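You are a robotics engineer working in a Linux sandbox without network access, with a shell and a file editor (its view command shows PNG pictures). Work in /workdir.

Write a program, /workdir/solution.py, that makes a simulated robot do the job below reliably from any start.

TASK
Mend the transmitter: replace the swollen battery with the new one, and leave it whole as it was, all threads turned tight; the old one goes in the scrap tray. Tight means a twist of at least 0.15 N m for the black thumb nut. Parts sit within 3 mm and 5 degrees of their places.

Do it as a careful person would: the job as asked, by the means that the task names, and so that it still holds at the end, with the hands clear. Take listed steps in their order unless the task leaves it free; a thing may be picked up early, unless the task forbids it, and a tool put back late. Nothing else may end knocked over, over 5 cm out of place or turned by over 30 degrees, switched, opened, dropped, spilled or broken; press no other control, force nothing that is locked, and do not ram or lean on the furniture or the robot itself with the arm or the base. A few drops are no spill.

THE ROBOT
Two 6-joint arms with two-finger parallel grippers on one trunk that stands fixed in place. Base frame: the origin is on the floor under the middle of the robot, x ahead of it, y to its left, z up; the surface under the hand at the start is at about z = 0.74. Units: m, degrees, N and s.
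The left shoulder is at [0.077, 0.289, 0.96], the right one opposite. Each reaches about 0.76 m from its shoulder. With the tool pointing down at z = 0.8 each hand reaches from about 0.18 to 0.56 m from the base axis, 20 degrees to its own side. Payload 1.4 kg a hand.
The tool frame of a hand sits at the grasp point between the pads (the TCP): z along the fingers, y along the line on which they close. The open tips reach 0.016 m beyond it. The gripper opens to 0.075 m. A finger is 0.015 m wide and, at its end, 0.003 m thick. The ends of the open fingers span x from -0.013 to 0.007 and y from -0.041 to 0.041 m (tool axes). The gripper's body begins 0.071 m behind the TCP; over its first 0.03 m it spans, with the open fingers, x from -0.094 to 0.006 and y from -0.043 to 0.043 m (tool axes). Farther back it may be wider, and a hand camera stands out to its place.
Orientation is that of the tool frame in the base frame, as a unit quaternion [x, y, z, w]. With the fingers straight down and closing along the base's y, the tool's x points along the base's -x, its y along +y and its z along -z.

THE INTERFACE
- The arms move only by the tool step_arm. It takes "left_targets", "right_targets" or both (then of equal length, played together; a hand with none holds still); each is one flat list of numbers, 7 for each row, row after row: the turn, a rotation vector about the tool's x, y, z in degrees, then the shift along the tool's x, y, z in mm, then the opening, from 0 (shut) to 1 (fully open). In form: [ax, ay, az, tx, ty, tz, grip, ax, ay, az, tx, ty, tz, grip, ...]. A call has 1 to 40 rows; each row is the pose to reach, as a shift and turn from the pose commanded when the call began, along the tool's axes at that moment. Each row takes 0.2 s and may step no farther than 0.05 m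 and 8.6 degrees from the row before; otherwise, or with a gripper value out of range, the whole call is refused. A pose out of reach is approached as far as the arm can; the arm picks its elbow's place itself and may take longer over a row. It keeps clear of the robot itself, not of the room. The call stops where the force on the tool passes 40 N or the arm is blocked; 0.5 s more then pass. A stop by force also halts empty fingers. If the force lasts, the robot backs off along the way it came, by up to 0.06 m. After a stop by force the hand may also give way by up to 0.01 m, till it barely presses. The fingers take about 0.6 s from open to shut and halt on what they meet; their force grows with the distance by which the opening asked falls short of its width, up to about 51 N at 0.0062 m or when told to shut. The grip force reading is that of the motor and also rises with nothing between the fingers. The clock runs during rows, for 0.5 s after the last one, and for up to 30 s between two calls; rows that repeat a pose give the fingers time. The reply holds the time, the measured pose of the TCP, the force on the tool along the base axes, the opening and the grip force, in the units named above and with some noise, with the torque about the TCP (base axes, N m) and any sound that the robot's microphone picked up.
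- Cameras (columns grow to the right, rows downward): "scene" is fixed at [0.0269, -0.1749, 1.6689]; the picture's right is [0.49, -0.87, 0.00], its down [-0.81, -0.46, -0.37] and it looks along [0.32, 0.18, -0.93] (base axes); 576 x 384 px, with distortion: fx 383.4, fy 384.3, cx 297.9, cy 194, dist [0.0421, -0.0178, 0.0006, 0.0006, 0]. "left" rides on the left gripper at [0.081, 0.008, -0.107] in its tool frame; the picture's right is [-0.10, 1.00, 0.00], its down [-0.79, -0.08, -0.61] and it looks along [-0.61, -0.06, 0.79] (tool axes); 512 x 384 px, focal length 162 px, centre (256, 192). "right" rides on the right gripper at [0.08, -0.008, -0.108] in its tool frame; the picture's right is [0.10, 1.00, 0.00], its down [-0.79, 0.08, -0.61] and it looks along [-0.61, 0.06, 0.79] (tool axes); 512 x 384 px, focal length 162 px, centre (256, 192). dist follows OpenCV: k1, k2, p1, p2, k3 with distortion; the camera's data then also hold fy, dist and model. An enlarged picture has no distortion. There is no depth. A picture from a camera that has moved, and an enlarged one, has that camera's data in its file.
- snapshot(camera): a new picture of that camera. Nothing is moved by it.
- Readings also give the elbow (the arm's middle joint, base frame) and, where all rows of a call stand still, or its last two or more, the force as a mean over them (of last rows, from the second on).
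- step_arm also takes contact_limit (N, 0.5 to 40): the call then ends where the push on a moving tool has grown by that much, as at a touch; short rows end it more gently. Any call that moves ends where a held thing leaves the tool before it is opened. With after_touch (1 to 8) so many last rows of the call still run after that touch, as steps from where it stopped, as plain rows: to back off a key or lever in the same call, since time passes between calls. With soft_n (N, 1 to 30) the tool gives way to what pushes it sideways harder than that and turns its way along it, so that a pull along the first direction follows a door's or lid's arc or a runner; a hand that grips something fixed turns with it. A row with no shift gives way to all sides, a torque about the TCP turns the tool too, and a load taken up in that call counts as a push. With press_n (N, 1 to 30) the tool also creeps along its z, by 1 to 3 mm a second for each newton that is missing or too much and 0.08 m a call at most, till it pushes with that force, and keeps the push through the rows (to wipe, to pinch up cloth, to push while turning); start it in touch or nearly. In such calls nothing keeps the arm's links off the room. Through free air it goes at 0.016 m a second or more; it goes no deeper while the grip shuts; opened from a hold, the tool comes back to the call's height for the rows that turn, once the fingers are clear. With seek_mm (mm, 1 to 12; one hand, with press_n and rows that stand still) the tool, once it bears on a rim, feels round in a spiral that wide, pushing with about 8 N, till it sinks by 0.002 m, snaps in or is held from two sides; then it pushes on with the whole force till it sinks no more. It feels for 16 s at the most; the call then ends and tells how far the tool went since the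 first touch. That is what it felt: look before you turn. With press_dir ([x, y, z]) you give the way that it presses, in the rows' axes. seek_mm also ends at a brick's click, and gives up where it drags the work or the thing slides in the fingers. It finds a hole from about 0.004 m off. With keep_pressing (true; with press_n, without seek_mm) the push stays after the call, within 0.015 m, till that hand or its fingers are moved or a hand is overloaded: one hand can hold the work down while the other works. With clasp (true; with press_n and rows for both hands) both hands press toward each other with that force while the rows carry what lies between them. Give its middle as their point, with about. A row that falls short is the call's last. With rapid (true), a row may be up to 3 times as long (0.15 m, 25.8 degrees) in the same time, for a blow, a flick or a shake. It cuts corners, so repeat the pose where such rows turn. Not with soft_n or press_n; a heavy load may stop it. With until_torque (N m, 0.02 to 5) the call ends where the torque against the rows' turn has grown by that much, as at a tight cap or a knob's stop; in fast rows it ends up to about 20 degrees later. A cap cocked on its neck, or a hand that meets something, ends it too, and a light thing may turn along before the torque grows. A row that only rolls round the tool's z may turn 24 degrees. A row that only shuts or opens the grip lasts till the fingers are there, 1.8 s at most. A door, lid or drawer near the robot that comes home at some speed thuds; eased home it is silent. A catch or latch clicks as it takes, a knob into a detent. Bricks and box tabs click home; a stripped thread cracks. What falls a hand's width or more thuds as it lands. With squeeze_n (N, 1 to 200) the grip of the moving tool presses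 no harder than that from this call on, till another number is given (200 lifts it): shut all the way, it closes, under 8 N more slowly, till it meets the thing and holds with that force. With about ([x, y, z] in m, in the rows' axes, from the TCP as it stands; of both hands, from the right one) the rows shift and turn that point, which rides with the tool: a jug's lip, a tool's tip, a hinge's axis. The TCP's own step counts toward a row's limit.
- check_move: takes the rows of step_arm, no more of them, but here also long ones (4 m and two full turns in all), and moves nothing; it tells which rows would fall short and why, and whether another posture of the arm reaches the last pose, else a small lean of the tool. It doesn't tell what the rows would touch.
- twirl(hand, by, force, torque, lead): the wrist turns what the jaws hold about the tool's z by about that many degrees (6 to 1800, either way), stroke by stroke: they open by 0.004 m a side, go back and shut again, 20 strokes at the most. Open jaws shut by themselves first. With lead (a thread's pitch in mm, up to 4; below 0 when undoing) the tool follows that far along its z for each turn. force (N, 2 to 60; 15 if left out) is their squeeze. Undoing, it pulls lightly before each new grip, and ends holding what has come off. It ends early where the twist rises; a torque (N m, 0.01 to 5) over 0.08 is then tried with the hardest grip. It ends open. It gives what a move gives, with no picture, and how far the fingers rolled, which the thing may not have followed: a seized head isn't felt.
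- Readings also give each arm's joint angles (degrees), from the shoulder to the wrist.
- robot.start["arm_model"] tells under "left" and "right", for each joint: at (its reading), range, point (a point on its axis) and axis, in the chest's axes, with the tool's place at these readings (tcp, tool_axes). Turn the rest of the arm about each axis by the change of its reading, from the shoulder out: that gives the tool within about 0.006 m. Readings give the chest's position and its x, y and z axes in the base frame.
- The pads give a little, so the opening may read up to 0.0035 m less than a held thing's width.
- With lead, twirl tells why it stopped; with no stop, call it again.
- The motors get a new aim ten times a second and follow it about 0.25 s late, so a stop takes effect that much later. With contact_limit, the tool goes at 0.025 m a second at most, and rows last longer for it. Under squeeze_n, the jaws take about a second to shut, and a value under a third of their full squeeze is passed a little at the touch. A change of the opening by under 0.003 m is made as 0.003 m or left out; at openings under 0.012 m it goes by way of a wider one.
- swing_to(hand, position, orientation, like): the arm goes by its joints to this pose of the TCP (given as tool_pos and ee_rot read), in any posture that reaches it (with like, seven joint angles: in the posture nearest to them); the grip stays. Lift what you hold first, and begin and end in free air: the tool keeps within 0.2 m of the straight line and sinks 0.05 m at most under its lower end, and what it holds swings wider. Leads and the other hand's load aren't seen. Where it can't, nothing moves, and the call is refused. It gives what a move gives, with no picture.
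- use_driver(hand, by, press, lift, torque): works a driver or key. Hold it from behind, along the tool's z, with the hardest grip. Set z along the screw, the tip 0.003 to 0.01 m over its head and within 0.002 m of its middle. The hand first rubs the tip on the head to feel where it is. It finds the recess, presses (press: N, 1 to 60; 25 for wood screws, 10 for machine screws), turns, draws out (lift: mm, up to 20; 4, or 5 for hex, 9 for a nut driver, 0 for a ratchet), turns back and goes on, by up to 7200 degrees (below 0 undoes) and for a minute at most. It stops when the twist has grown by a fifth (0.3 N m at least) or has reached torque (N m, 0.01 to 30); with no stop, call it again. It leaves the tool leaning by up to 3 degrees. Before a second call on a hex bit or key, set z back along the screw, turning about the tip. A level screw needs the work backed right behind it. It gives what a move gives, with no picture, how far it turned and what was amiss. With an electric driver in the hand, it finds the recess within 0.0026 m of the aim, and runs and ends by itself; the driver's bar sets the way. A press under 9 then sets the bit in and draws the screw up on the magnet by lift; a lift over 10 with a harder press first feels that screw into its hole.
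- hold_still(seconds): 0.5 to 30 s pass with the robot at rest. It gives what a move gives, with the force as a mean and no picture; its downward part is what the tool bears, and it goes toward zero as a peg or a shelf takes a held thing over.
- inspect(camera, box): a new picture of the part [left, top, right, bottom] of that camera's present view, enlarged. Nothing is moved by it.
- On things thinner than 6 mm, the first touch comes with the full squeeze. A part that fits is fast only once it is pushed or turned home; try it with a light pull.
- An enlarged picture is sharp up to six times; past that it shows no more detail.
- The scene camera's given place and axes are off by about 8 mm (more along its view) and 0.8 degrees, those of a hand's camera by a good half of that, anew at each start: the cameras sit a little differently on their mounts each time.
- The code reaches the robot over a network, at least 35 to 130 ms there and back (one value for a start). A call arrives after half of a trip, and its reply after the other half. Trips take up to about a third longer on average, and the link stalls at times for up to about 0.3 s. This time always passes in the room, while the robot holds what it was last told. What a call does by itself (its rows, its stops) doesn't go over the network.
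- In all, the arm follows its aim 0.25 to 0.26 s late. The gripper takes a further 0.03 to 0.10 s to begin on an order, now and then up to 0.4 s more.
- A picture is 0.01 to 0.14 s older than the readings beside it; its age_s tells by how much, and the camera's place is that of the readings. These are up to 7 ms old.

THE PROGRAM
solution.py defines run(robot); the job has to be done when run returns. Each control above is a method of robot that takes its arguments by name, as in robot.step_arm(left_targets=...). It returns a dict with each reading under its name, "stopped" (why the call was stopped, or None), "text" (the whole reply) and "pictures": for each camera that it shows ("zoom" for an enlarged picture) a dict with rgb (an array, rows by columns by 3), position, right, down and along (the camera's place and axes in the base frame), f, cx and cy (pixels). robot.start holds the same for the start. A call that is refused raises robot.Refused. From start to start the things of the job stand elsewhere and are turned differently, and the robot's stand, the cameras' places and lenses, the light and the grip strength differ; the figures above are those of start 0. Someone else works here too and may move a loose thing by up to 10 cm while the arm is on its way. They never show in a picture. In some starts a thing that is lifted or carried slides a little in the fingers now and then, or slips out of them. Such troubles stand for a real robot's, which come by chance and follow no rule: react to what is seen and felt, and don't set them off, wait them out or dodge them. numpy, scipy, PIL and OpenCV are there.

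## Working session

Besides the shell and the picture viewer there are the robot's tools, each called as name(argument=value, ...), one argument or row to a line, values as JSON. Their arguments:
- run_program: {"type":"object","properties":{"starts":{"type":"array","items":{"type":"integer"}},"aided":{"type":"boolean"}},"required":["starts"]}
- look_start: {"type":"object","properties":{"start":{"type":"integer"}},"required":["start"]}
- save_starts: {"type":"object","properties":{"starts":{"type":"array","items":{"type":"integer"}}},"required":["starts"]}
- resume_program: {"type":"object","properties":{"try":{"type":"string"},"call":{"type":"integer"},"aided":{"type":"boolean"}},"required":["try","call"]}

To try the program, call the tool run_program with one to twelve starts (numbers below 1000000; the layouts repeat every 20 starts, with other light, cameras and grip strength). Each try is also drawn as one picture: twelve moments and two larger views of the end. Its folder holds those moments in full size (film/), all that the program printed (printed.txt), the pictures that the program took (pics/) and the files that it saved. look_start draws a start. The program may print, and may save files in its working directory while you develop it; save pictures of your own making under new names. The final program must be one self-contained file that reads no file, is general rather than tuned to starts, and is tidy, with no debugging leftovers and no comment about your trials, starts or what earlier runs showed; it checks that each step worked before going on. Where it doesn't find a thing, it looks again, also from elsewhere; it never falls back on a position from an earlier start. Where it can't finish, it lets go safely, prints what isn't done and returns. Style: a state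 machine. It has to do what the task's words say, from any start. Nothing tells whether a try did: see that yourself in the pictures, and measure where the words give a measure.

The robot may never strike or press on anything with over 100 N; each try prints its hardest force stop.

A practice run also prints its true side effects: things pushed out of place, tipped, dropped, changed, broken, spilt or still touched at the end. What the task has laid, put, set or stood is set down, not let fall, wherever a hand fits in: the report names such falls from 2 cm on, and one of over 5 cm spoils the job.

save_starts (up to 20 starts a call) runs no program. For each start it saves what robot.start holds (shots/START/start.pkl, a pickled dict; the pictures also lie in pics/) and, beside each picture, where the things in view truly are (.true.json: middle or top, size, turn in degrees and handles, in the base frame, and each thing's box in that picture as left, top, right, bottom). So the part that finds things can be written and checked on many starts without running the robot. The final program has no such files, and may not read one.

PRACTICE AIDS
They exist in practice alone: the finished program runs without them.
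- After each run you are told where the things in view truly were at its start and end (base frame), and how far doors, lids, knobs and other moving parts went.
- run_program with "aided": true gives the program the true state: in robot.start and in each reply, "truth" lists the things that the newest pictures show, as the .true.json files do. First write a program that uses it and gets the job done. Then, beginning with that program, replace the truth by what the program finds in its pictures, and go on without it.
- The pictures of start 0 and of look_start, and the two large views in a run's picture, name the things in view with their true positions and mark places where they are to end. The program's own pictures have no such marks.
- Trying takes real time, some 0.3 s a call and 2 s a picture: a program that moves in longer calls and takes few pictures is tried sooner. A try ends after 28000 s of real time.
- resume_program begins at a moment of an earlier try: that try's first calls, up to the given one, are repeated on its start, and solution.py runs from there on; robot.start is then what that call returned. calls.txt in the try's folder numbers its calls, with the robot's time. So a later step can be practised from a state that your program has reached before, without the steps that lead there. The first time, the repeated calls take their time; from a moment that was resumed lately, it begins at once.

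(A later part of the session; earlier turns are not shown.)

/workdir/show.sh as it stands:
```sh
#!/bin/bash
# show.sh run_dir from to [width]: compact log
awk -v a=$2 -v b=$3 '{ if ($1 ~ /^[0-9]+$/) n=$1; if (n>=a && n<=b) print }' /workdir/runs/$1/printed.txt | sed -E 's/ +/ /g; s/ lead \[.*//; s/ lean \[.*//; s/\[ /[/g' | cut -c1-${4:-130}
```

View /workdir/runs/047_start143/film.png

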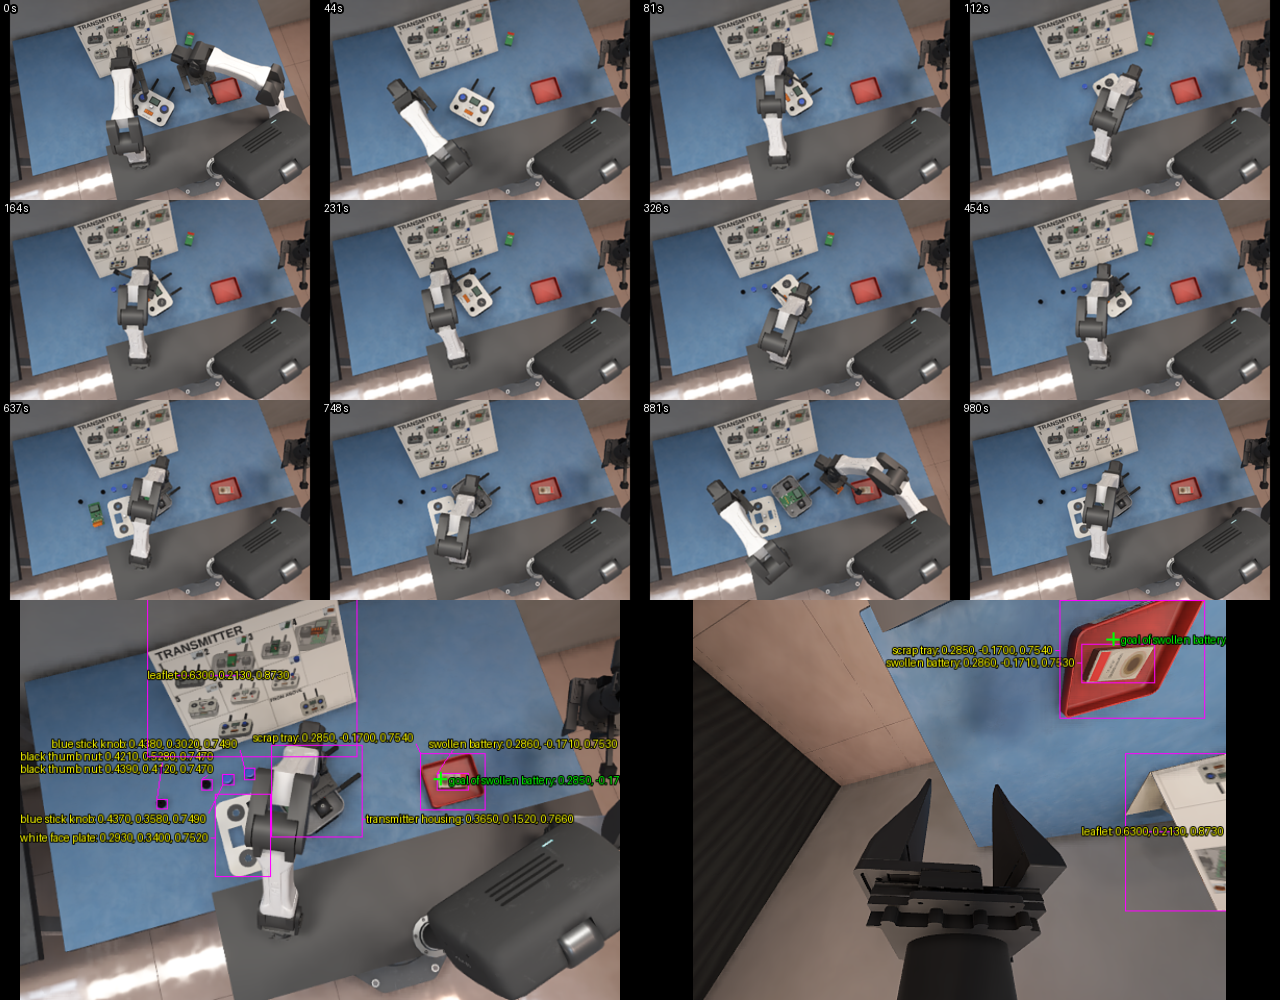

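```bash
cd /workdir && ./show.sh 047_start143 286 320 150 | grep -v -E "^ ?[0-9]+ \. " | head -70; echo ......; ./show.sh 047_start143 422 520 170 | grep -v -E "^ ?[0-9]+ \. " | head -120
```

```text
 286 fit face plate q=1.00 d [-0.4 -1.4 1.9] [0. 0. -0.2] at [292.9 338.7 738.8 y-0.2 t1.1]
 286 == plan t=472 cpu=26 face plate table
 286 plan screen board table 19.32 left [-0.0 28.0 20.0 y-90.0 t0.0] table
 286 == approach t=472 cpu=27 screen board table
 288 fit transmitter q=0.97 d [2.4 4.4 -2.1] [1.4 -0.4 -0.1] at [350.9 173.9 737.9 y-160.4 t1.4]
 288 == pick t=481 cpu=27 screen board table
 290 fit transmitter q=0.96 d [-0.5 -0. -0.2] [0. -0. 0.3] at [351.2 176.3 739.8 y-160.2 t0.0]
 292 == lift t=486 cpu=27 screen board table
 294 fit screen board q=0.94 d [0.2 -0.5 0. ] [-0.3 0.1 0. ] at [350.1 177.6 780.3 y-160.1 t0.6]
 294 == carry t=487 cpu=27 screen board table
 295 ## step_arm ['stopped in row 6 (left hand): the held thing left the tool; the commanded pose is now the measured one']
carry: the screen board has left the fingers
 296 == recover t=491 cpu=27 screen board table
 298 == find t=493 cpu=27 screen board table
 300 fit screen board q=0.86 d [-20.9 7.4 28.8] [1.7 -8.1 -160.8] at [354.0 171.6 768.8 y-161.0 t5.8]
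 300 fit screen board q=0.86 d [-17.1 -6.9 0.8] [1.7 -8. -160.8] at [354.0 171.7 768.8 y-161.0 t5.8]
 300 fit screen board q=0.86 d [-17.1 -6.1 3.2] [-2.8 -35.5 -157.1] at [354.0 171.7 768.9 y-161.0 t5.6]
 300 fit screen board q=0.86 d [-17. -6.8 -1.7] [6.2 19.7 -160.2] at [354.0 171.6 768.7 y-161.0 t6.0]
 300 fit screen board q=0.86 d [-16.3 -6.9 -5.1] [29.4 -12.8 -159.1] at [354.0 171.6 768.7 y-161.0 t5.8]
 300 fit screen board q=0.53 d [-5.7 -27.1 11.3] [-11.9 8.1 23.5] at [361.8 151.4 776.7 y22.6 t19.5]
 300 == behold t=493 cpu=34 screen board table
 303 fit screen board q=0.87 d [-9.7 14. 28.9] [1.7 -8.2 -160.8] at [353.6 171.2 768.9 y-161.0 t5.8]
 303 fit screen board q=0.87 d [-3.3 9.2 0.9] [1.7 -8.2 -160.8] at [353.6 171.2 768.9 y-161.0 t5.9]
 303 fit screen board q=0.87 d [-3.3 9. -2.2] [-2.9 -35.8 -157.1] at [353.6 171.3 769.0 y-161.0 t5.7]
 303 fit screen board q=0.87 d [-3.3 8.3 4. ] [6.3 19.7 -160.2] at [353.6 171.2 768.9 y-161.1 t6.0]
 303 fit screen board q=0.87 d [-3.5 9.2 -0.2] [29.5 -12.8 -159.2] at [353.6 171.3 769.0 y-161.1 t5.8]
 303 fit screen board q=0.87 d [-2.8 9.2 1.9] [-25.9 -3.4 -158.2] at [353.6 171.2 768.8 y-161.0 t5.9]
 303 == plan t=503 cpu=39 screen board table
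 303 plan screen board table 19.53 left [-0.0 28.0 20.0 y-90.0 t0.0] table
 303 == approach t=503 cpu=39 screen board table
 305 fit screen board q=0.85 d [0.7 4.8 0.3] [0.3 -0.1 -0.2] at [354.4 166.5 769.8 y-161.2 t6.0]
 305 == pick t=511 cpu=39 screen board table
 307 fit screen board q=0.84 d [0.4 0.8 -0.4] [0.1 0.2 0.1] at [354.4 165.6 769.4 y-161.1 t6.1]
 309 == lift t=516 cpu=39 screen board table
 311 fit screen board q=0.82 d [-0.3 0.1 0.3] [-0.2 0.1 0.2] at [353.7 166.5 784.0 y-160.9 t5.4]
 311 == carry t=518 cpu=39 screen board table
 313 fit screen board q=0.86 d [-0. 0.1 -0.1] [-0. 0. -0.] at [340.7 480.6 774.8 y-90.1 t0.0]
 313 == set_down t=523 cpu=39 screen board table
 317 ground 0.91
 317 == release t=527 cpu=39 screen board table
 320 fit screen board q=0.91 d [0.5 -0.9 0.3] [-0.8 1.1 -0. ] at [338.0 480.4 741.3 y-90.0 t1.7]
 320 == plan t=530 cpu=39 screen board table
 320 plan swollen battery tray 14.10 left [-0.0 -3.3 21.9 y-90.0 t12.0] tray
 320 == approach t=530 cpu=39 swollen battery tray
......
 422 == plan t=648 cpu=45 new battery seat
 422 plan screen board seat 27.00 left [-0.0 28.0 20.0 y-90.0 t0.0] seat
 422 == approach t=648 cpu=45 screen board seat
 424 fit screen board q=0.90 d [-1.7 -0.6 1.8] [-0.9 1.3 0. ] at [338.3 481.1 741.8 y-89.9 t1.5]
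 424 == pick t=652 cpu=45 screen board seat
 426 fit screen board q=0.91 d [1.2 0.9 -0.5] [0.1 0.2 -0.2] at [340.2 478.5 739.5 y-90.1 t0.2]
 430 == lift t=660 cpu=45 screen board seat
 432 fit screen board q=0.86 d [1.1 -1.1 0.4] [-0.1 -0.1 -0.3] at [338.7 476.5 754.1 y-90.5 t0.2]
 432 == carry t=661 cpu=45 screen board seat
 434 fit screen board q=0.82 d [-0. -0.2 0.2] [-0.1 0.1 -0. ] at [352.1 174.7 811.3 y-160.6 t0.3]
 435 fit transmitter q=0.97 d [1.6 2. 0.6] [1.2 -1.2 -0.1] at [349.2 173.2 740.6 y-160.4 t1.7]
 435 == insert t=666 cpu=45 screen board seat
 437 fit screen board q=0.82 d [0. 0.1 -0.1] [0.1 -0.1 0. ] at [351.1 173.9 784.0 y-160.5 t0.7]
 438 fit track q=0.99 d [-1.3 -1. -0.2] [0. -0. 0.3] at [351.2 176.8 739.8 y-160.1 t0.0]
 438 align [1.1 2.7 18.2 y-0.5 t0.6] miss [5.2 -2.8 4.9 -1.2] h [9.8 10.5]
 441 fit track q=0.96 d [0.5 0. 0.1] [-0. 0. 0.] at [350.7 176.7 740.1 y-160.0 t0.0]
 441 align [0.3 0.4 11.8 y-0.0 t0.3] miss [1.9 -1.6 1.6 -1.1] h [3.6 3.9]
 443 fit track q=0.97 d [-0.3 0.5 0.1] [0. 0. -0.1] at [351.1 176.3 740.1 y-160.1 t0.0]
 443 align [-0.3 1.1 11.6 y0.0 t0.4] miss [1.2 -0.7 1. -0.5] h [3.2 3.9]
 445 fit track q=0.97 d [0.2 0.3 -0.1] [-0. 0. -0.1] at [351.0 176.0 739.9 y-160.2 t0.0]
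 445 align [-0.7 1.7 11.4 y0.0 t0.5] miss [0.6 0. 0.6 0.1] h [2.9 3.9]
 truth screen board [352. 185. 785.] yaw -158.0 tilt 1 rel [-0.3 2. 45. ]
 453 fit screen board q=0.81 d [0. 0.1 -0.1] [0.2 -0.1 -0. ] at [350.0 176.1 769.1 y-160.2 t0.6]
 454 fit track q=0.95 d [0.4 -0.3 -0.5] [-0. -0. 0.1] at [350.5 176.1 739.5 y-160.2 t0.0]
 454 dipped [0.5 -0.2 3.6 y-0.1 t0.6] [-4.2 -4.7]
 truth screen board [350. 187. 778.] yaw -158.0 tilt 1 rel [0.8 -0.6 38. ]
 460 fit track q=0.97 d [0.3 0.9 -0.4] [-0. 0. -0.1] at [350.5 175.2 739.6 y-160.3 t0.0]
 460 sunk [-0.2 -0.1 -0.5 y0.1 t0.2]
 truth screen board [351. 187. 774.] yaw -158.0 tilt 0 rel [-0.1 -0.2 34. ]
 461 == release t=682 cpu=46 screen board seat
 464 fit transmitter q=0.95 d [0.2 -0.9 1.7] [-0.1 -0.1 0. ] at [350.0 175.9 741.7 y-160.3 t0.1]
 465 fit screen board q=0.86 d [-0.1 -0.2 -0.5] [-0. 0.1 0.1] at [350.2 176.0 765.5 y-160.2 t0.1]
 465 seating screen board [-0.1 -0.2 -0.5] [-0. 0.1 0.1]
 truth screen board [351. 187. 774.] yaw -158.0 tilt 0 rel [-0.1 -0.2 34. ]
 466 fit key pad q=0.27 d [-2.1 -10.4 0.1] [-0. 0. 0.8] at [337.8 216.5 767.8 y-159.4 t0.0]
 466 == plan t=685 cpu=47 screen board seat
 466 plan key pad seat 12.00 left [-0.0 -0.0 22.0 y-90.0 t0.0] seat
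 466 == approach t=685 cpu=47 key pad seat
 468 fit key pad q=0.42 d [-3.1 -18.7 0.1] [0.1 -0.1 6. ] at [335.9 224.6 767.8 y-154.2 t0.1]
 469 fit key pad q=0.47 d [-3.9 -20.2 3.4] [0.3 -0.3 6. ] at [336.2 226.3 771.1 y-154.2 t0.4]
 471 fit key pad q=0.69 d [-4.2 -19.1 -24.9] [-0.3 -0.1 25.7] at [336.5 198.5 715.1 y25.7 t0.3]
 471 fit key pad q=0.61 d [2. -6.3 -9.9] [0. 0. 25.9] at [339.6 221.5 758.1 y25.9 t0.0]
 471 fit key pad q=0.44 d [3.6 -13. -15.6] [-0.1 0.1 32. ] at [341.2 220.9 748.9 y30.4 t19.9]
 471 fit key pad q=0.62 d [1.7 -3.3 -10. ] [0. 0.1 23.5] at [339.3 221.3 759.7 y22.2 t20.0]
 471 fit key pad q=0.57 d [5.7 -8.1 -14.1] [-0.1 -0.2 16.1] at [338.1 219.6 752.8 y17.0 t19.8]
 471 fit key pad q=0.50 d [-1.3 -8.1 -14.4] [-0.3 0. 31.9] at [341.3 219.7 754.1 y33.5 t20.1]
 471 == plan t=688 cpu=52 key pad seat
 471 plan key pad seat 111.67 left [0.0 4.1 21.5 y90.0 t15.0] table
 471 == approach t=688 cpu=53 key pad table
 473 fit key pad q=0.35 d [22. -34.9 0.1] [-0.1 0.1 6. ] at [371.5 176.6 715.4 y31.7 t0.4]
 474 fit key pad q=0.46 d [26.8 -44.9 -1.8] [0. -0.3 6.3] at [380.1 169.6 713.5 y32.0 t0.4]
 476 fit key pad q=0.61 d [-5.1 -8.3 6.2] [-0.1 0.1 31.7] at [351.6 183.2 746.2 y31.7 t0.2]
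 476 fit key pad q=0.60 d [24.6 -28.3 -21.7] [0. 0.1 31.8] at [365.8 192.2 746.3 y31.8 t0.1]
 476 fit key pad q=0.57 d [2.7 -24.1 -1.3] [-0.1 0.1 53.8] at [343.8 198.3 758.5 y52.1 t19.9]
 476 fit key pad q=0.53 d [-2.1 -2.8 5.8] [-0. -0.1 25.3] at [339.0 219.8 774.4 y23.9 t20.0]
 476 fit key pad q=0.48 d [27.8 -30.9 -15. ] [0. -0. 8.8] at [362.2 189.6 744.4 y9.4 t20.0]
 476 fit key pad q=0.62 d [3.1 -2.2 3. ] [-0.1 -0. 49. ] at [343.0 218.3 771.9 y50.7 t20.0]
 476 == plan t=697 cpu=60 key pad table
 476 plan key pad seat 114.27 left [0.0 0.0 22.0 y90.0 t0.0] table
 476 == approach t=697 cpu=60 key pad table
 478 fit key pad q=0.60 d [1.3 1.7 -2.6] [-0.1 -0. -11.9] at [343.5 220.4 769.4 y38.8 t20.1]
 479 fit key pad q=0.59 d [1.5 1.6 -2.5] [-0.3 0.1 -12.1] at [343.7 220.5 769.4 y38.6 t20.1]
 481 fit key pad q=0.63 d [5.8 -9.6 -5.3] [0. -0.4 25.3] at [365.4 200.3 734.7 y25.3 t0.4]
 481 fit key pad q=0.60 d [6. -2. -1.] [0. -0.2 25.1] at [342.9 220.0 767.0 y25.1 t0.2]
 481 fit key pad q=0.63 d [30.1 -21.1 -20.7] [-0.3 0.3 34.2] at [367.1 209.3 741.4 y32.6 t19.7]
 481 fit key pad q=0.68 d [4. -1.7 7.7] [0. -0.1 20.4] at [341.0 223.0 775.9 y19.3 t20.0]
 481 fit key pad q=0.54 d [5.4 -8.2 -5.7] [-0.2 -0.5 7.1] at [340.2 213.8 760.8 y7.5 t19.5]
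 481 fit key pad q=0.67 d [9.3 -3.1 -5.9] [0.1 0. 37.1] at [347.8 218.9 765.6 y38.9 t19.9]
 481 == plan t=708 cpu=67 key pad table
 481 plan key pad seat 44.86 left [-0.0 -0.0 22.0 y-90.0 t0.0] seat
 481 == approach t=708 cpu=67 key pad seat
 483 fit key pad q=0.43 d [-4.5 21. -0.4] [0.2 -0.2 9. ] at [329.4 239.9 769.3 y28.0 t19.7]
 484 fit key pad q=0.48 d [-4.5 21.2 -0.7] [0.1 0.1 9.2] at [329.3 240.0 768.9 y28.0 t19.9]
 486 fit key pad q=0.73 d [2.2 7. -22.9] [-0.1 0. 26.4] at [327.6 250.3 717.1 y26.4 t0.1]
 486 fit key pad q=0.69 d [-1. 3.7 -4.6] [-0. -0.1 26.5] at [329.1 242.1 763.4 y26.5 t0.1]
 486 fit key pad q=0.66 d [-1. 2.5 -5.8] [-0. 0.1 26.2] at [329.1 242.7 763.4 y24.8 t19.9]
 486 fit key pad q=0.63 d [-2.5 6.7 -9.8] [0.1 -0.4 29.4] at [327.6 241.4 756.5 y28.0 t19.8]
 486 fit key pad q=0.62 d [-0.4 3.3 -3.7] [-0. -0. 28.] at [328.5 241.7 764.7 y29.5 t20.0]
 486 fit key pad q=0.61 d [-2.6 3.3 -4.2] [0.1 -0. 21.8] at [329.2 241.7 763.1 y23.1 t20.0]
 486 == plan t=723 cpu=73 key pad seat
 486 plan key pad seat 151.89 left [0.0 0.0 22.0 y90.0 t0.0] table
 486 == approach t=723 cpu=73 key pad table
 489 fit key pad q=0.37 d [-8.1 29.4 0. ] [-0. -0. -26.7] at [307.3 273.1 717.1 y-0.3 t0.1]
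 490 fit key pad q=0.30 d [46.9 2.5 -0.1] [0.7 -0. -25. ] at [368.6 273.4 717.0 y1.4 t0.6]
 492 fit key pad q=0.64 d [-8.9 19.6 27.7] [-0. -0. 25.1] at [332.8 221.3 767.7 y25.1 t0.0]
 492 fit key pad q=0.57 d [2. -3.6 -0.2] [0. -0.1 25.2] at [335.4 222.6 767.8 y25.2 t0.1]
 492 fit key pad q=0.65 d [-1. 0.8 2.7] [-0.1 0.2 40.5] at [332.3 226.0 770.9 y38.8 t19.9]
 492 fit key pad q=0.63 d [1.9 -4.2 2.2] [-0. -0.1 19.5] at [335.2 222.9 771.5 y18.5 t20.0]
 492 fit key pad q=0.60 d [1.3 -7.6 -3.2] [0. -0.1 2.5] at [333.5 218.5 764.5 y2.6 t19.9]
 492 fit key pad q=0.70 d [3. -6.9 -3.3] [-0.1 0.2 39.7] at [337.3 219.3 765.9 y41.4 t19.9]
 492 == plan t=739 cpu=79 key pad table
 492 plan key pad seat 90.15 left [0.0 0.0 22.0 y90.0 t0.0] table
 492 == approach t=739 cpu=80 key pad table
 494 fit key pad q=0.61 d [4.8 -5.2 0.8] [0.4 0.2 -1.5] at [343.6 218.3 769.0 y39.8 t19.5]
 495 fit key pad q=0.58 d [5. -5.7 0. ] [0.4 0. -1.1] at [344.4 218.0 768.5 y40.3 t19.7]
 495 == pick t=748 cpu=81 key pad table
 497 fit key pad q=0.64 d [0.9 1.6 0.7] [0. 0.1 0.5] at [343.1 220.0 769.6 y40.3 t19.4]
 498 fit key pad q=0.62 d [1.2 1.3 0.2] [0.1 0. 0.6] at [343.7 220.1 769.3 y40.5 t19.4]
pick: the fingers have missed the key pad
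 508 == recover t=769 cpu=82 key pad table
 512 fit transmitter q=0.75 d [-2.2 -5.1 -1.5] [0. 0.2 0.2] at [350.5 181.4 738.5 y-160.1 t0.2]
 513 fit transmitter q=0.75 d [-2.1 -5.2 -1.5] [-0.1 0.2 0.1] at [350.4 181.4 738.5 y-160.1 t0.2]
 513 == find t=775 cpu=84 key pad table
 515 fit key pad q=0.74 d [0.3 -1.8 -24.4] [0. -0.2 22.5] at [332.1 233.2 715.6 y22.5 t0.2]
 515 fit key pad q=0.70 d [0.6 0.3 9.5] [0.1 -0. 22.6] at [328.5 232.1 777.5 y22.6 t0.1]
 515 fit key pad q=0.68 d [0.5 4.2 9.3] [-0.1 0.2 23.7] at [328.4 232.5 778.2 y22.4 t19.9]
 515 fit key pad q=0.59 d [0.4 -3.4 8.2] [0.1 -0.1 23.7] at [328.3 231.3 776.9 y22.4 t19.9]
 515 fit key pad q=0.62 d [-4.2 0. 8.6] [-0.6 -0.2 21.2] at [326.9 231.8 777.5 y22.4 t19.7]
 515 fit key pad q=0.62 d [2.9 0.4 4.6] [0. 0.1 21.4] at [329.0 232.1 773.3 y22.6 t19.9]
 515 == behold t=775 cpu=89 key pad table
 518 fit key pad q=0.69 d [14.4 -2.8 -17.3] [0.1 -0.2 21.6] at [351.2 227.8 722.7 y21.6 t0.3]
 518 fit key pad q=0.65 d [3.2 -0.9 -3.1] [0. -0.1 21.5] at [332.1 233.2 764.9 y21.5 t0.1]
 518 fit key pad q=0.61 d [3. -5.1 -10.5] [-0.2 0.3 24.8] at [331.9 233.0 756.4 y23.5 t19.8]
 518 fit key pad q=0.59 d [4.7 0.3 -4.9] [-0.1 -0.1 20.6] at [333.6 232.8 763.3 y19.5 t20.1]
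 518 fit key pad q=0.61 d [0.8 -0.3 1.6] [-0.4 -0.3 15. ] at [330.2 233.8 769.2 y15.9 t19.7]
 518 fit key pad q=0.63 d [1.6 -0.8 -1.5] [-0. -0. 25.3] at [330.9 233.3 767.1 y26.7 t20.0]
 518 == plan t=784 cpu=93 key pad table
 518 plan key pad seat 110.47 left [0.0 4.1 21.5 y90.0 t15.0] table
 518 == approach t=784 cpu=94 key pad table
 520 fit key pad q=0.38 d [-20.7 -44.8 0.2] [0. 0.4 0.8] at [348.4 178.5 722.7 y22.4 t0.2]
```

```bash
cd /workdir && cat src/dbg.py; ls runs/047_start143 | head; ls runs/047_start143 | wc -l
```

```text
import io, base64, traceback, pickle, time
np.set_printoptions(precision=1, suppress=True, linewidth=220)
RESUME = None; PAD = 1300
class Dev:
    robot = None; n = 0; truth = []; logs = []
def fmt(x):
    if isinstance(x, np.ndarray) and x.shape == (4, 4): return f'[{x[0,3]:.1f} {x[1,3]:.1f} {x[2,3]:.1f} y{yaw_of(x):.1f} t{min(tilt_of(x),180-tilt_of(x)):.1f}]'
    if isinstance(x, (float, np.floating)): return f'{x:.2f}'
    return str(x)
def trace(*a):
    print(f'{Dev.robot.calls if Dev.robot else 0:4d}', *[fmt(x) for x in a])
def trace_move(a):
    r = a.reply
    print(f'{Dev.robot.calls:4d}     . {a.side[0]} t{r["time_s"]:.0f}', fmt(a.tool), 'F', np.array(r[a.side + '_ft_force']), 'Mz', r[a.side + '_wrist_torque'][2], f'w{a.width:.1f}', 'lead', np.array2string(a.aim - a.q, precision=2))
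def overlay(view, shape, T, covers, text=''):
    k = 1 if view.size[0] > 600 else 1.5
    im = cv2.resize(view.rgb, None, fx=k, fy=k, interpolation=cv2.INTER_CUBIC)[..., ::-1].copy()
    seen = shape.seen_from(inv(T)[:3, 3])
    i, uv, n = edges_in(view, seen, T, covers)
    if len(i):
        off, st = match(view, uv, n, seen.contrasts[i], 3)
        for p, o, s in zip(uv, off, st):
            cv2.circle(im, tuple(np.round(((p + 0.5) * k - 0.5) * 8).astype(int)), 9, (0, 255, 0) if abs(o) < 1.3 and s > 3 else (0, 0, 255), -1, cv2.LINE_AA, 3)
    cv2.putText(im, text, (5, im.shape[0] - 8), 0, 0.7, (0, 255, 255), 2)
    return im
def trace_fit(arm, name, view, shape, guess, T, covers, quality):
    d = inv(guess) @ T
    trace('   fit', name, f'q={quality:.2f}', 'd', d[:3, 3], turn_of(d), 'at', arm.eye @ T, 'lean', turn_of(arm.lean), f'lift {arm.lift:.1f}')
    tag = f'fit_{Dev.robot.calls:04d}_{name.replace(" ", "")}'
    cv2.imwrite(tag + '.jpg', overlay(view, shape, T, covers, f'{name} {quality:.2f}'))
    Dev.logs.append(dict(call=Dev.robot.calls, name=name, rgb=cv2.imencode('.png', view.rgb)[1], f=view.f, centre=view.centre, guess=guess, T=T, covers=covers, quality=quality, tool=arm.tool, mount=arm.mount))
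def trace_truth(*names):
    H = [t for t in Dev.truth if t['name'] == 'transmitter housing']
    S = flat(*(1000 * np.array(H[0]['centre'][:2])), 740, H[0]['yaw']) @ flat(0, -37.5, 0) if H else None
    for t in Dev.truth:
        if 'centre' in t and any(n in t['name'] for n in names):
            c = 1000 * np.array(t['centre'])
            if H and len(names) == 1 and np.abs(apply(inv(S), c)[:2]).max() > 100: continue
            print('        truth', t['name'], c, 'yaw', t['yaw'], 'tilt', t['tilt'], *(('rel', apply(inv(S), c)) if H else ()))
class Proxy:
    def __init__(self, r): self.r = r; self.start = r.start; self.Refused = r.Refused; self.calls = 0; self.t = 0
    def __getattr__(self, name):
        f = getattr(self.r, name)
        def g(**k):
            self.calls += 1; out = f(**k); self.t = out.get('time_s', self.t)
            if out.get('truth'): Dev.truth = out['truth']
            extra = [l for l in out['text'].split('\n') if l and not l.startswith(('left_', 'right_', 'chest', 'time', 'left joints', 'right joints', 'stops so'))]
            if extra and name not in ('snapshot', 'inspect'): print(f'{self.calls:4d}  ##', name, extra)
            return out
        return g
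def trace_state(job, state):
    robot = Dev.robot
    print(f'{robot.calls:4d} == {state.__name__} t={robot.t:.0f} cpu={time.process_time():.0f}', getattr(job.part, 'name', ''), job.to)
    class P(pickle.Pickler):
        def persistent_id(self, o):
            if o is robot: return 'robot'
            if isinstance(o, type) and globals().get(o.__name__) is o: return o.__name__
    for a in job.arms: a.reply = {k: v for k, v in a.reply.items() if k not in ('pictures', 'truth')}
    with open(f'ck_{robot.calls:04d}_{state.__name__}.pkl', 'wb') as f: P(f).dump((job, state.__name__))
    if STOP and STOP(job, state.__name__): raise SystemExit
STOP = None
def run(robot):
    Dev.robot = p = Proxy(robot); Dev.truth = robot.start.get('truth') or []
    try:
        if RESUME:
            class U(pickle.Unpickler):
                def persistent_load(self, k): return p if k == 'robot' else globals()[k]
            p.calls = RESUME[0]
            job, name = U(io.BytesIO(zlib.decompress(base64.b64decode(RESUME[1])))).load()
            job.run(getattr(job, START or name))
        else:
            job = Job(p); job.run(job.prepare)
    except SystemExit: print('STOPPED')
    except Exception: print(traceback.format_exc())
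    finally:
        pickle.dump(Dev.logs, open('log.pkl', 'wb'))
        print(' ' * PAD)
import zlib
START = None
def trace_survey(job, views):
    for t in (job.body, job.tray, job.body.new): trace('FOUND', t.name, t.pose)
    pickle.dump([(a.side, a.true(read) @ a.mount, cv2.imencode('.png', v.rgb)[1], a.covers()) for a, read, v in views], open('survey.pkl', 'wb'))
    cv2.imwrite('map.png', draw_map(job))
def draw_map(job, k=4):
    top = job.top
    im = np.zeros(top.bare.shape + (3,), np.uint8) + 60
    im[top.to_edge > 0] = (150, 110, 80); im[top.bare] = (220, 160, 110); im[top.white] = (200, 200, 200); im[top.to_tall == 0] = (200, 100, 220)
    im = cv2.resize(im[::-1, ::-1].copy(), None, fx=k, fy=k, interpolation=cv2.INTER_NEAREST)
    px = lambda P: np.c_[(805 - P[:, 1]) * k / 10, (995 - P[:, 0]) * k / 10].round().astype(np.int32)
    for t in (job.body, job.tray, *job.body.parts):
        for T, c in ((t.pose if t.place in ('loose', 'tray') else None, (0, 0, 0)), (t.spot, (0, 255, 255))):
            if T is not None: cv2.polylines(im, [px(apply(T, t.corners()[:4]))], True, c)
    return im
def trace_map(job): cv2.imwrite(f'map_{Dev.robot.calls:04d}.png', draw_map(job))
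def trace_look(job):
    if Dev.truth:
        job.arm.picture(); trace_truth(job.part.name.split()[0] if 'batt' in job.part.name else job.part.name[-5:])
def trace_error(e):
    if not isinstance(e, Trouble): print(traceback.format_exc())
calls.txt
ck_0000_prepare.pkl
ck_0027_arrange.pkl
ck_0027_slide.pkl
ck_0040_approach.pkl
ck_0040_lay_out.pkl
ck_0040_plan.pkl
ck_0042_pry.pkl
ck_0055_lift.pkl
ck_0058_carry.pkl
373
```

```bash
cd /workdir && cat mont.py | head -30; ls runs/047_start143/fit_0{30,31,32,46,47,48,49,5,6}* | xargs -n1 basename | tr '\n' ' '; ./show.sh 047_start143 518 670 150 | grep -v -E "^ ?[0-9]+ \. " | grep -v -E "fit key pad q=0\.[0-5]" | head -120
```

```text
import sys, cv2, numpy as np
def montage(files, out, cols=4, w=480, labels=None):
    ims=[]
    for i,f in enumerate(files):
        im=cv2.imread(f) if isinstance(f,str) else f
        h=int(im.shape[0]*w/im.shape[1]); im=cv2.resize(im,(w,h),interpolation=cv2.INTER_AREA)
        t=labels[i] if labels else (f.split('/')[-1] if isinstance(f,str) else str(i))
        cv2.putText(im,t,(3,14),cv2.FONT_HERSHEY_SIMPLEX,0.45,(0,255,255),1)
        ims.append(im)
    H=max(i.shape[0] for i in ims)
    ims=[cv2.copyMakeBorder(i,0,H-i.shape[0],0,0,cv2.BORDER_CONSTANT) for i in ims]
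    while len(ims)%cols: ims.append(np.zeros_like(ims[0]))
    cv2.imwrite(out,np.vstack([np.hstack(ims[i:i+cols]) for i in range(0,len(ims),cols)]))
if __name__=='__main__':
    montage(sys.argv[4:],sys.argv[1],int(sys.argv[2]),int(sys.argv[3]))
fit_0300_screenboard.jpg fit_0303_screenboard.jpg fit_0305_screenboard.jpg fit_0307_screenboard.jpg fit_0311_screenboard.jpg fit_0313_screenboard.jpg fit_0320_screenboard.jpg fit_0322_transmitter.jpg fit_0324_transmitter.jpg fit_0460_track.jpg fit_0464_transmitter.jpg fit_0465_screenboard.jpg fit_0466_keypad.jpg fit_0468_keypad.jpg fit_0469_keypad.jpg fit_0471_keypad.jpg fit_0473_keypad.jpg fit_0474_keypad.jpg fit_0476_keypad.jpg fit_0478_keypad.jpg fit_0479_keypad.jpg fit_0481_keypad.jpg fit_0483_keypad.jpg fit_0484_keypad.jpg fit_0486_keypad.jpg fit_0489_keypad.jpg fit_0490_keypad.jpg fit_0492_keypad.jpg fit_0494_keypad.jpg fit_0495_keypad.jpg fit_0497_keypad.jpg fit_0498_keypad.jpg fit_0512_transmitter.jpg fit_0513_transmitter.jpg fit_0515_keypad.jpg fit_0518_keypad.jpg fit_0520_keypad.jpg fit_0521_keypad.jpg fit_0523_keypad.jpg fit_0524_keypad.jpg fit_0526_keypad.jpg fit_0527_keypad.jpg fit_0529_keypad.jpg fit_0531_keypad.jpg fit_0533_keypad.jpg fit_0545_keypad.jpg fit_0546_keypad.jpg fit_0553_keypad.jpg fit_0556_keypad.jpg fit_0558_keypad.jpg fit_0560_keypad.jpg fit_0570_keypad.jpg fit_0572_keypad.jpg fit_0581_keypad.jpg fit_0584_keypad.jpg fit_0585_keypad.jpg fit_0587_keypad.jpg fit_0595_keypad.jpg fit_0597_keypad.jpg fit_0598_transmitter.jpg fit_0600_keypad.jpg fit_0601_track.jpg fit_0604_track.jpg fit_0606_track.jpg fit_0608_track.jpg fit_0610_track.jpg fit_0612_track.jpg fit_0614_track.jpg fit_0616_track.jpg fit_0618_track.jpg fit_0620_track.jpg fit_0627_keypad.jpg fit_0628_track.jpg fit_0635_track.jpg fit_0639_transmitter.jpg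 fit_0640_transmitter.jpg fit_0641_keypad.jpg fit_0642_keypad.jpg fit_0643_keypad.jpg fit_0647_transmitter.jpg fit_0649_keypad.jpg fit_0652_keypad.jpg fit_0654_keypad.jpg fit_0655_keypad.jpg fit_0657_keypad.jpg fit_0658_keypad.jpg  518 fit key pad q=0.69 d [14.4 -2.8 -17.3] [0.1 -0.2 21.6] at [351.2 227.8 722.7 y21.6 t0.3]
 518 fit key pad q=0.65 d [3.2 -0.9 -3.1] [0. -0.1 21.5] at [332.1 233.2 764.9 y21.5 t0.1]
 518 fit key pad q=0.61 d [3. -5.1 -10.5] [-0.2 0.3 24.8] at [331.9 233.0 756.4 y23.5 t19.8]
 518 fit key pad q=0.61 d [0.8 -0.3 1.6] [-0.4 -0.3 15. ] at [330.2 233.8 769.2 y15.9 t19.7]
 518 fit key pad q=0.63 d [1.6 -0.8 -1.5] [-0. -0. 25.3] at [330.9 233.3 767.1 y26.7 t20.0]
 518 == plan t=784 cpu=93 key pad table
 518 plan key pad seat 110.47 left [0.0 4.1 21.5 y90.0 t15.0] table
 518 == approach t=784 cpu=94 key pad table
 521 fit key pad q=0.64 d [-20.2 -36.3 7.3] [-0.8 -0.6 0.4] at [345.7 186.6 729.8 y22.0 t1.1]
 521 == plan t=794 cpu=95 key pad table
 521 plan key pad seat 118.12 left [0.0 0.0 22.0 y90.0 t0.0] table
 521 == approach t=794 cpu=95 key pad table
 523 fit key pad q=0.61 d [-11.6 25.6 -0.4] [-0.6 0.1 -2.1] at [325.4 206.0 729.0 y19.9 t1.4]
 524 fit key pad q=0.60 d [-11.5 27.8 3.8] [1. 0. -2.] at [324.6 208.1 733.2 y19.9 t0.9]
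 524 == plan t=798 cpu=97 key pad table
 524 plan key pad seat 88.28 left [0.0 4.1 21.5 y90.0 t15.0] table
 524 == approach t=798 cpu=97 key pad table
 529 fit key pad q=0.71 d [-1.2 -3.3 4.7] [0.1 0.1 61.4] at [327.2 200.4 772.7 y61.4 t0.1]
 529 == plan t=803 cpu=103 key pad table
 529 plan key pad seat 64.31 left [0.0 0.0 22.0 y90.0 t0.0] table
 529 == approach t=803 cpu=103 key pad table
 531 fit key pad q=0.77 d [2.5 1.2 -3.2] [-0.1 0.1 -2.2] at [327.3 203.1 769.5 y59.2 t0.2]
 531 == pick t=812 cpu=103 key pad table
 533 fit key pad q=0.79 d [-1.4 -0.8 -0.2] [-0.1 0.1 0.2] at [327.3 201.5 769.4 y59.4 t0.4]
 540 == lift t=824 cpu=104 key pad table
 541 ## step_arm ['stopped in row 3 (left hand): the held thing left the tool; the commanded pose is now the measured one']
lift: the left arm was stopped: stopped in row 3 (left hand): the held thing left the tool; the commanded pose is now the measured one
 542 == recover t=826 cpu=104 key pad table
 543 == carry t=828 cpu=104 key pad table
 546 fit key pad q=0.84 d [-1.7 2. -7. ] [-1.8 2.7 -0.9] at [258.1 -16.1 766.3 y-0.8 t2.8]
 546 == set_down t=832 cpu=104 key pad table
 550 ground 3.28
 550 == release t=836 cpu=104 key pad table
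 553 fit key pad q=0.89 d [0.9 -0.3 -0. ] [-0.3 -0. -1. ] at [260.5 -18.0 743.3 y-1.1 t0.8]
 553 == plan t=839 cpu=104 key pad table
 553 plan key pad seat 61.17 right [-0.0 -0.0 22.0 y-90.0 t0.0] table
 553 == approach t=839 cpu=105 key pad table
 556 fit key pad q=0.76 d [2.2 25.6 -5.4] [0.6 -0.6 -1.7] at [263.2 7.6 738.1 y-2.8 t1.6]
 556 == plan t=852 cpu=106 key pad table
 556 plan key pad seat 61.28 right [-0.0 -0.0 22.0 y-90.0 t0.0] table
 556 == approach t=852 cpu=106 key pad table
 558 fit key pad q=0.82 d [-1.6 1.6 -1.5] [0.4 -0.2 0.1] at [261.7 9.3 736.6 y-2.8 t2.0]
 558 == pick t=856 cpu=106 key pad table
 560 fit key pad q=0.88 d [-0.5 1. 0.1] [-0. 0.2 0.1] at [261.3 10.3 736.7 y-2.7 t1.9]
 568 == lift t=869 cpu=107 key pad table
 570 fit key pad q=0.86 d [-1.1 -0. -0.1] [0. 0. 0.2] at [263.3 14.8 750.3 y-2.3 t2.5]
 570 == carry t=871 cpu=107 key pad table
 572 fit key pad q=0.86 d [-0.1 0.1 -0.1] [0.1 0.2 0.2] at [322.6 -39.6 775.8 y-60.2 t0.4]
 572 == set_down t=876 cpu=107 key pad table
 578 ground -3.63
 578 == release t=881 cpu=107 key pad table
 581 fit key pad q=0.89 d [0.8 0.7 0.7] [0.1 -0.1 0.3] at [320.7 -40.1 737.1 y-59.8 t0.3]
 581 == plan t=884 cpu=107 key pad table
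 581 plan key pad seat 42.39 left [-0.0 -0.0 22.0 y-90.0 t0.0] seat
 581 == approach t=884 cpu=108 key pad seat
 584 fit key pad q=0.75 d [21.9 -10.4 -0.1] [-0.1 -0.2 0.9] at [322.7 -64.3 737.1 y-58.8 t0.6]
 585 fit key pad q=0.78 d [20. -11.5 1.7] [-0.6 0.2 0.9] at [320.8 -63.2 738.9 y-58.9 t0.6]
 585 == pick t=896 cpu=109 key pad seat
 587 fit key pad q=0.76 d [0.5 1. -0.4] [0.2 -0.2 0.1] at [322.0 -63.1 738.5 y-58.7 t0.5]
 593 == lift t=907 cpu=110 key pad seat
 595 fit key pad q=0.83 d [2.5 1.2 -1.5] [0.1 -1.1 -0.7] at [325.8 -65.2 750.4 y-59.5 t1.7]
 595 == carry t=909 cpu=110 key pad seat
 597 fit key pad q=0.82 d [-0. 0. -0.] [-0.2 -0. 0.1] at [339.7 213.9 812.8 y-159.5 t0.8]
 598 fit transmitter q=0.76 d [0.2 2. 0.9] [0.1 -0. 0. ] at [350.6 179.0 740.9 y-160.1 t0.1]
 598 == insert t=914 cpu=111 key pad seat
 600 fit key pad q=0.83 d [0. 0. -0.] [-0.1 0.2 0.1] at [337.6 209.8 782.2 y-160.0 t0.4]
 601 fit track q=0.72 d [1.6 2.3 -0.2] [0. -0. -0.3] at [349.8 176.6 739.8 y-160.4 t0.0]
 601 align [0.4 -3.4 14.8 y0.3 t0.4] miss [5.1 -7.8 4.5 -7.5 5. -7.8 5.6 -8.2] h [9.7 9.7 9.8 9.9]
 604 fit track q=0.73 d [-1.1 -0.7 0.4] [0. 0. 0.2] at [350.7 177.7 740.4 y-160.2 t0.0]
 604 align [0.8 -1.1 8.6 y-0.1 t0.2] miss [2.6 -2.8 2.4 -2.6 2.5 -2.7 2.8 -3. ] h [3.5 3.6 3.7 3.6]
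 606 fit track q=0.73 d [-0.5 -0.6 -0. ] [-0. 0. 0.] at [350.9 178.4 740.0 y-160.2 t0.0]
 606 align [-0.7 0.4 8.4 y-0.1 t0.4] miss [0.9 -1.2 0.9 -1.1 0.9 -1.1 1. -1.2] h [3.3 3.6 3.6 3.2]
 608 fit track q=0.73 d [-0.2 -0.4 0. ] [-0. 0. 0.] at [351.0 178.8 740.0 y-160.1 t0.0]
 608 align [-0.8 0.5 8.4 y-0.1 t0.4] miss [0.9 -1.2 0.8 -1. 0.9 -1.1 0.9 -1.2] h [3.3 3.6 3.6 3.2]
 610 fit track q=0.74 d [-0.4 -0. 0.3] [0. 0. -0.] at [351.4 178.9 740.3 y-160.1 t0.0]
 610 align [-2.2 1.8 8.2 y-0.1 t0.9] miss [-0.6 0.3 -0.5 0.3 -0.6 0.3 -0.7 0.3] h [3. 3.6 3.5 2.9]
 612 fit track q=0.75 d [0.4 -0. -0.1] [0. -0. 0.] at [350.9 178.8 739.9 y-160.1 t0.0]
 612 align [-2.6 1.7 8.2 y-0.1 t0.8] miss [-1.1 0.2 -1. 0.2 -1. 0.2 -1.1 0.2] h [3. 3.6 3.4 2.8]
 614 fit track q=0.74 d [0.3 0.3 0.1] [0. 0. -0.] at [350.8 178.4 740.1 y-160.1 t0.0]
 614 align [-2.6 1.7 8.2 y-0.1 t0.8] miss [-1.1 0.2 -1. 0.2 -1.1 0.2 -1.1 0.2] h [3. 3.6 3.4 2.9]
 616 fit track q=0.74 d [0.2 -0.2 -0.4] [-0. -0. 0.] at [350.6 178.5 739.6 y-160.1 t0.0]
 616 align [-2.2 2.2 8.1 y-0.1 t0.8] miss [-0.6 0.7 -0.6 0.7 -0.7 0.8 -0.7 0.7] h [3. 3.4 3.2 2.8]
 618 fit track q=0.72 d [-0.5 -0.5 0.1] [-0. 0. 0.] at [350.9 179.2 740.1 y-160.1 t0.0]
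 618 align [-1.1 1.1 8.3 y-0.1 t0.5] miss [0.6 -0.5 0.5 -0.4 0.5 -0.4 0.6 -0.5] h [3.2 3.5 3.3 3.1]
 620 fit track q=0.73 d [0.1 0. -0.1] [-0. -0. 0.1] at [350.8 179.1 739.9 y-160.0 t0.0]
 620 align [-1.4 1.2 8.3 y-0.1 t0.5] miss [0.2 -0.3 0.2 -0.2 0.2 -0.2 0.2 -0.3] h [3.2 3.5 3.3 3. ]
 truth orange key pad [340. 223. 793.] yaw 22.0 tilt 1 rel [-3.4 -37.7 53. ]
 627 fit key pad q=0.83 d [-0. -0. 0.] [-0.1 -0. -0. ] at [337.5 210.5 768.6 y-160.2 t1.0]
 628 fit track q=0.75 d [0.4 0.4 -0.8] [-0. -0. -0.1] at [350.6 178.6 739.2 y-160.2 t0.0]
 628 dipped [1.5 -2.4 1.7 y-0.0 t0.9] [-3.2 -3.7 -3.4 -3. ]
 truth orange key pad [336. 225. 786.] yaw 22.0 tilt 0 rel [-0.5 -41. 46. ]
 635 fit track q=0.76 d [0.8 1.4 -0.4] [0. -0. -0.1] at [350.3 177.0 739.6 y-160.3 t0.0]
 635 sunk [0.4 0.1 -5.4 y0.0 t0.5]
 truth orange key pad [338. 223. 780.] yaw 22.0 tilt 1 rel [-1.6 -38.4 40. ]
 636 == release t=938 cpu=112 key pad seat
 639 fit transmitter q=0.71 d [0.5 -0.3 2. ] [0. 0. 0.3] at [349.7 177.1 742.0 y-160.0 t0.0]
 640 fit transmitter q=0.73 d [0.5 -0.2 1.9] [0.1 0. 0.3] at [349.7 177.1 741.9 y-160.0 t0.1]
 641 fit key pad q=0.80 d [-0.3 -4.3 2.2] [-0. 0. -1.9] at [337.4 211.4 769.9 y-161.9 t0.0]
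 641 seating key pad [-0.3 -4.3 2.2] [-0. 0. -1.9]
 truth orange key pad [337. 221. 779.] yaw 21.0 tilt 10 rel [0.1 -37. 39. ]
release: the key pad is not where it was
 643 == recover t=941 cpu=115 key pad seat
 647 fit transmitter q=0.77 d [-2. -3.8 -1.3] [-0.1 0.1 0.3] at [350.2 181.4 738.7 y-159.7 t0.1]
 647 == find t=950 cpu=116 key pad seat
 649 fit key pad q=0.87 d [3.1 1.6 8.6] [0. -0.2 19.5] at [342.9 219.2 748.6 y19.5 t0.2]
 649 fit key pad q=0.91 d [2.6 0.1 0.7] [0.1 -0.2 19.3] at [337.5 216.8 768.7 y19.3 t0.2]
 649 == behold t=950 cpu=116 key pad seat
 652 fit key pad q=0.91 d [1.5 0.9 14.5] [0.1 -0.2 19.1] at [342.6 218.4 754.5 y19.1 t0.2]
 652 == plan t=953 cpu=116 key pad seat
 652 plan key pad seat 100.05 left [0.0 0.0 22.0 y90.0 t0.0] table
 652 == approach t=953 cpu=117 key pad table
 654 fit key pad q=0.61 d [-10.6 -14. 0.8] [0.1 0. -1.3] at [337.1 201.7 755.3 y17.8 t0.2]
 655 fit key pad q=0.83 d [-10.3 -13.2 2.4] [0.8 -0.9 -0.7] at [337.1 202.6 756.8 y18.3 t1.3]
 655 == pick t=958 cpu=117 key pad table
 658 fit key pad q=0.70 d [4.1 1.1 3.4] [0.3 -0.1 0.2] at [340.6 204.9 760.3 y18.5 t1.6]
pick: the fingers have missed the key pad
 669 == recover t=980 cpu=118 key pad table
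STOPPED
 
```

```bash
cd /workdir && R=runs/047_start143 && python3 mont.py m.png 4 400 $R/fit_0294_screenboard.jpg $R/fit_0303_screenboard.jpg $R/fit_0311_screenboard.jpg $R/fit_0320_screenboard.jpg $R/fit_0465_screenboard.jpg $R/fit_0466_keypad.jpg $R/fit_0471_keypad.jpg $R/fit_0492_keypad.jpg $R/fit_0497_keypad.jpg $R/fit_0512_transmitter.jpg $R/fit_0529_keypad.jpg $R/fit_0598_transmitter.jpg $R/fit_0620_track.jpg $R/fit_0641_keypad.jpg $R/fit_0652_keypad.jpg $R/fit_0658_keypad.jpg
```

```text
(no output)
```

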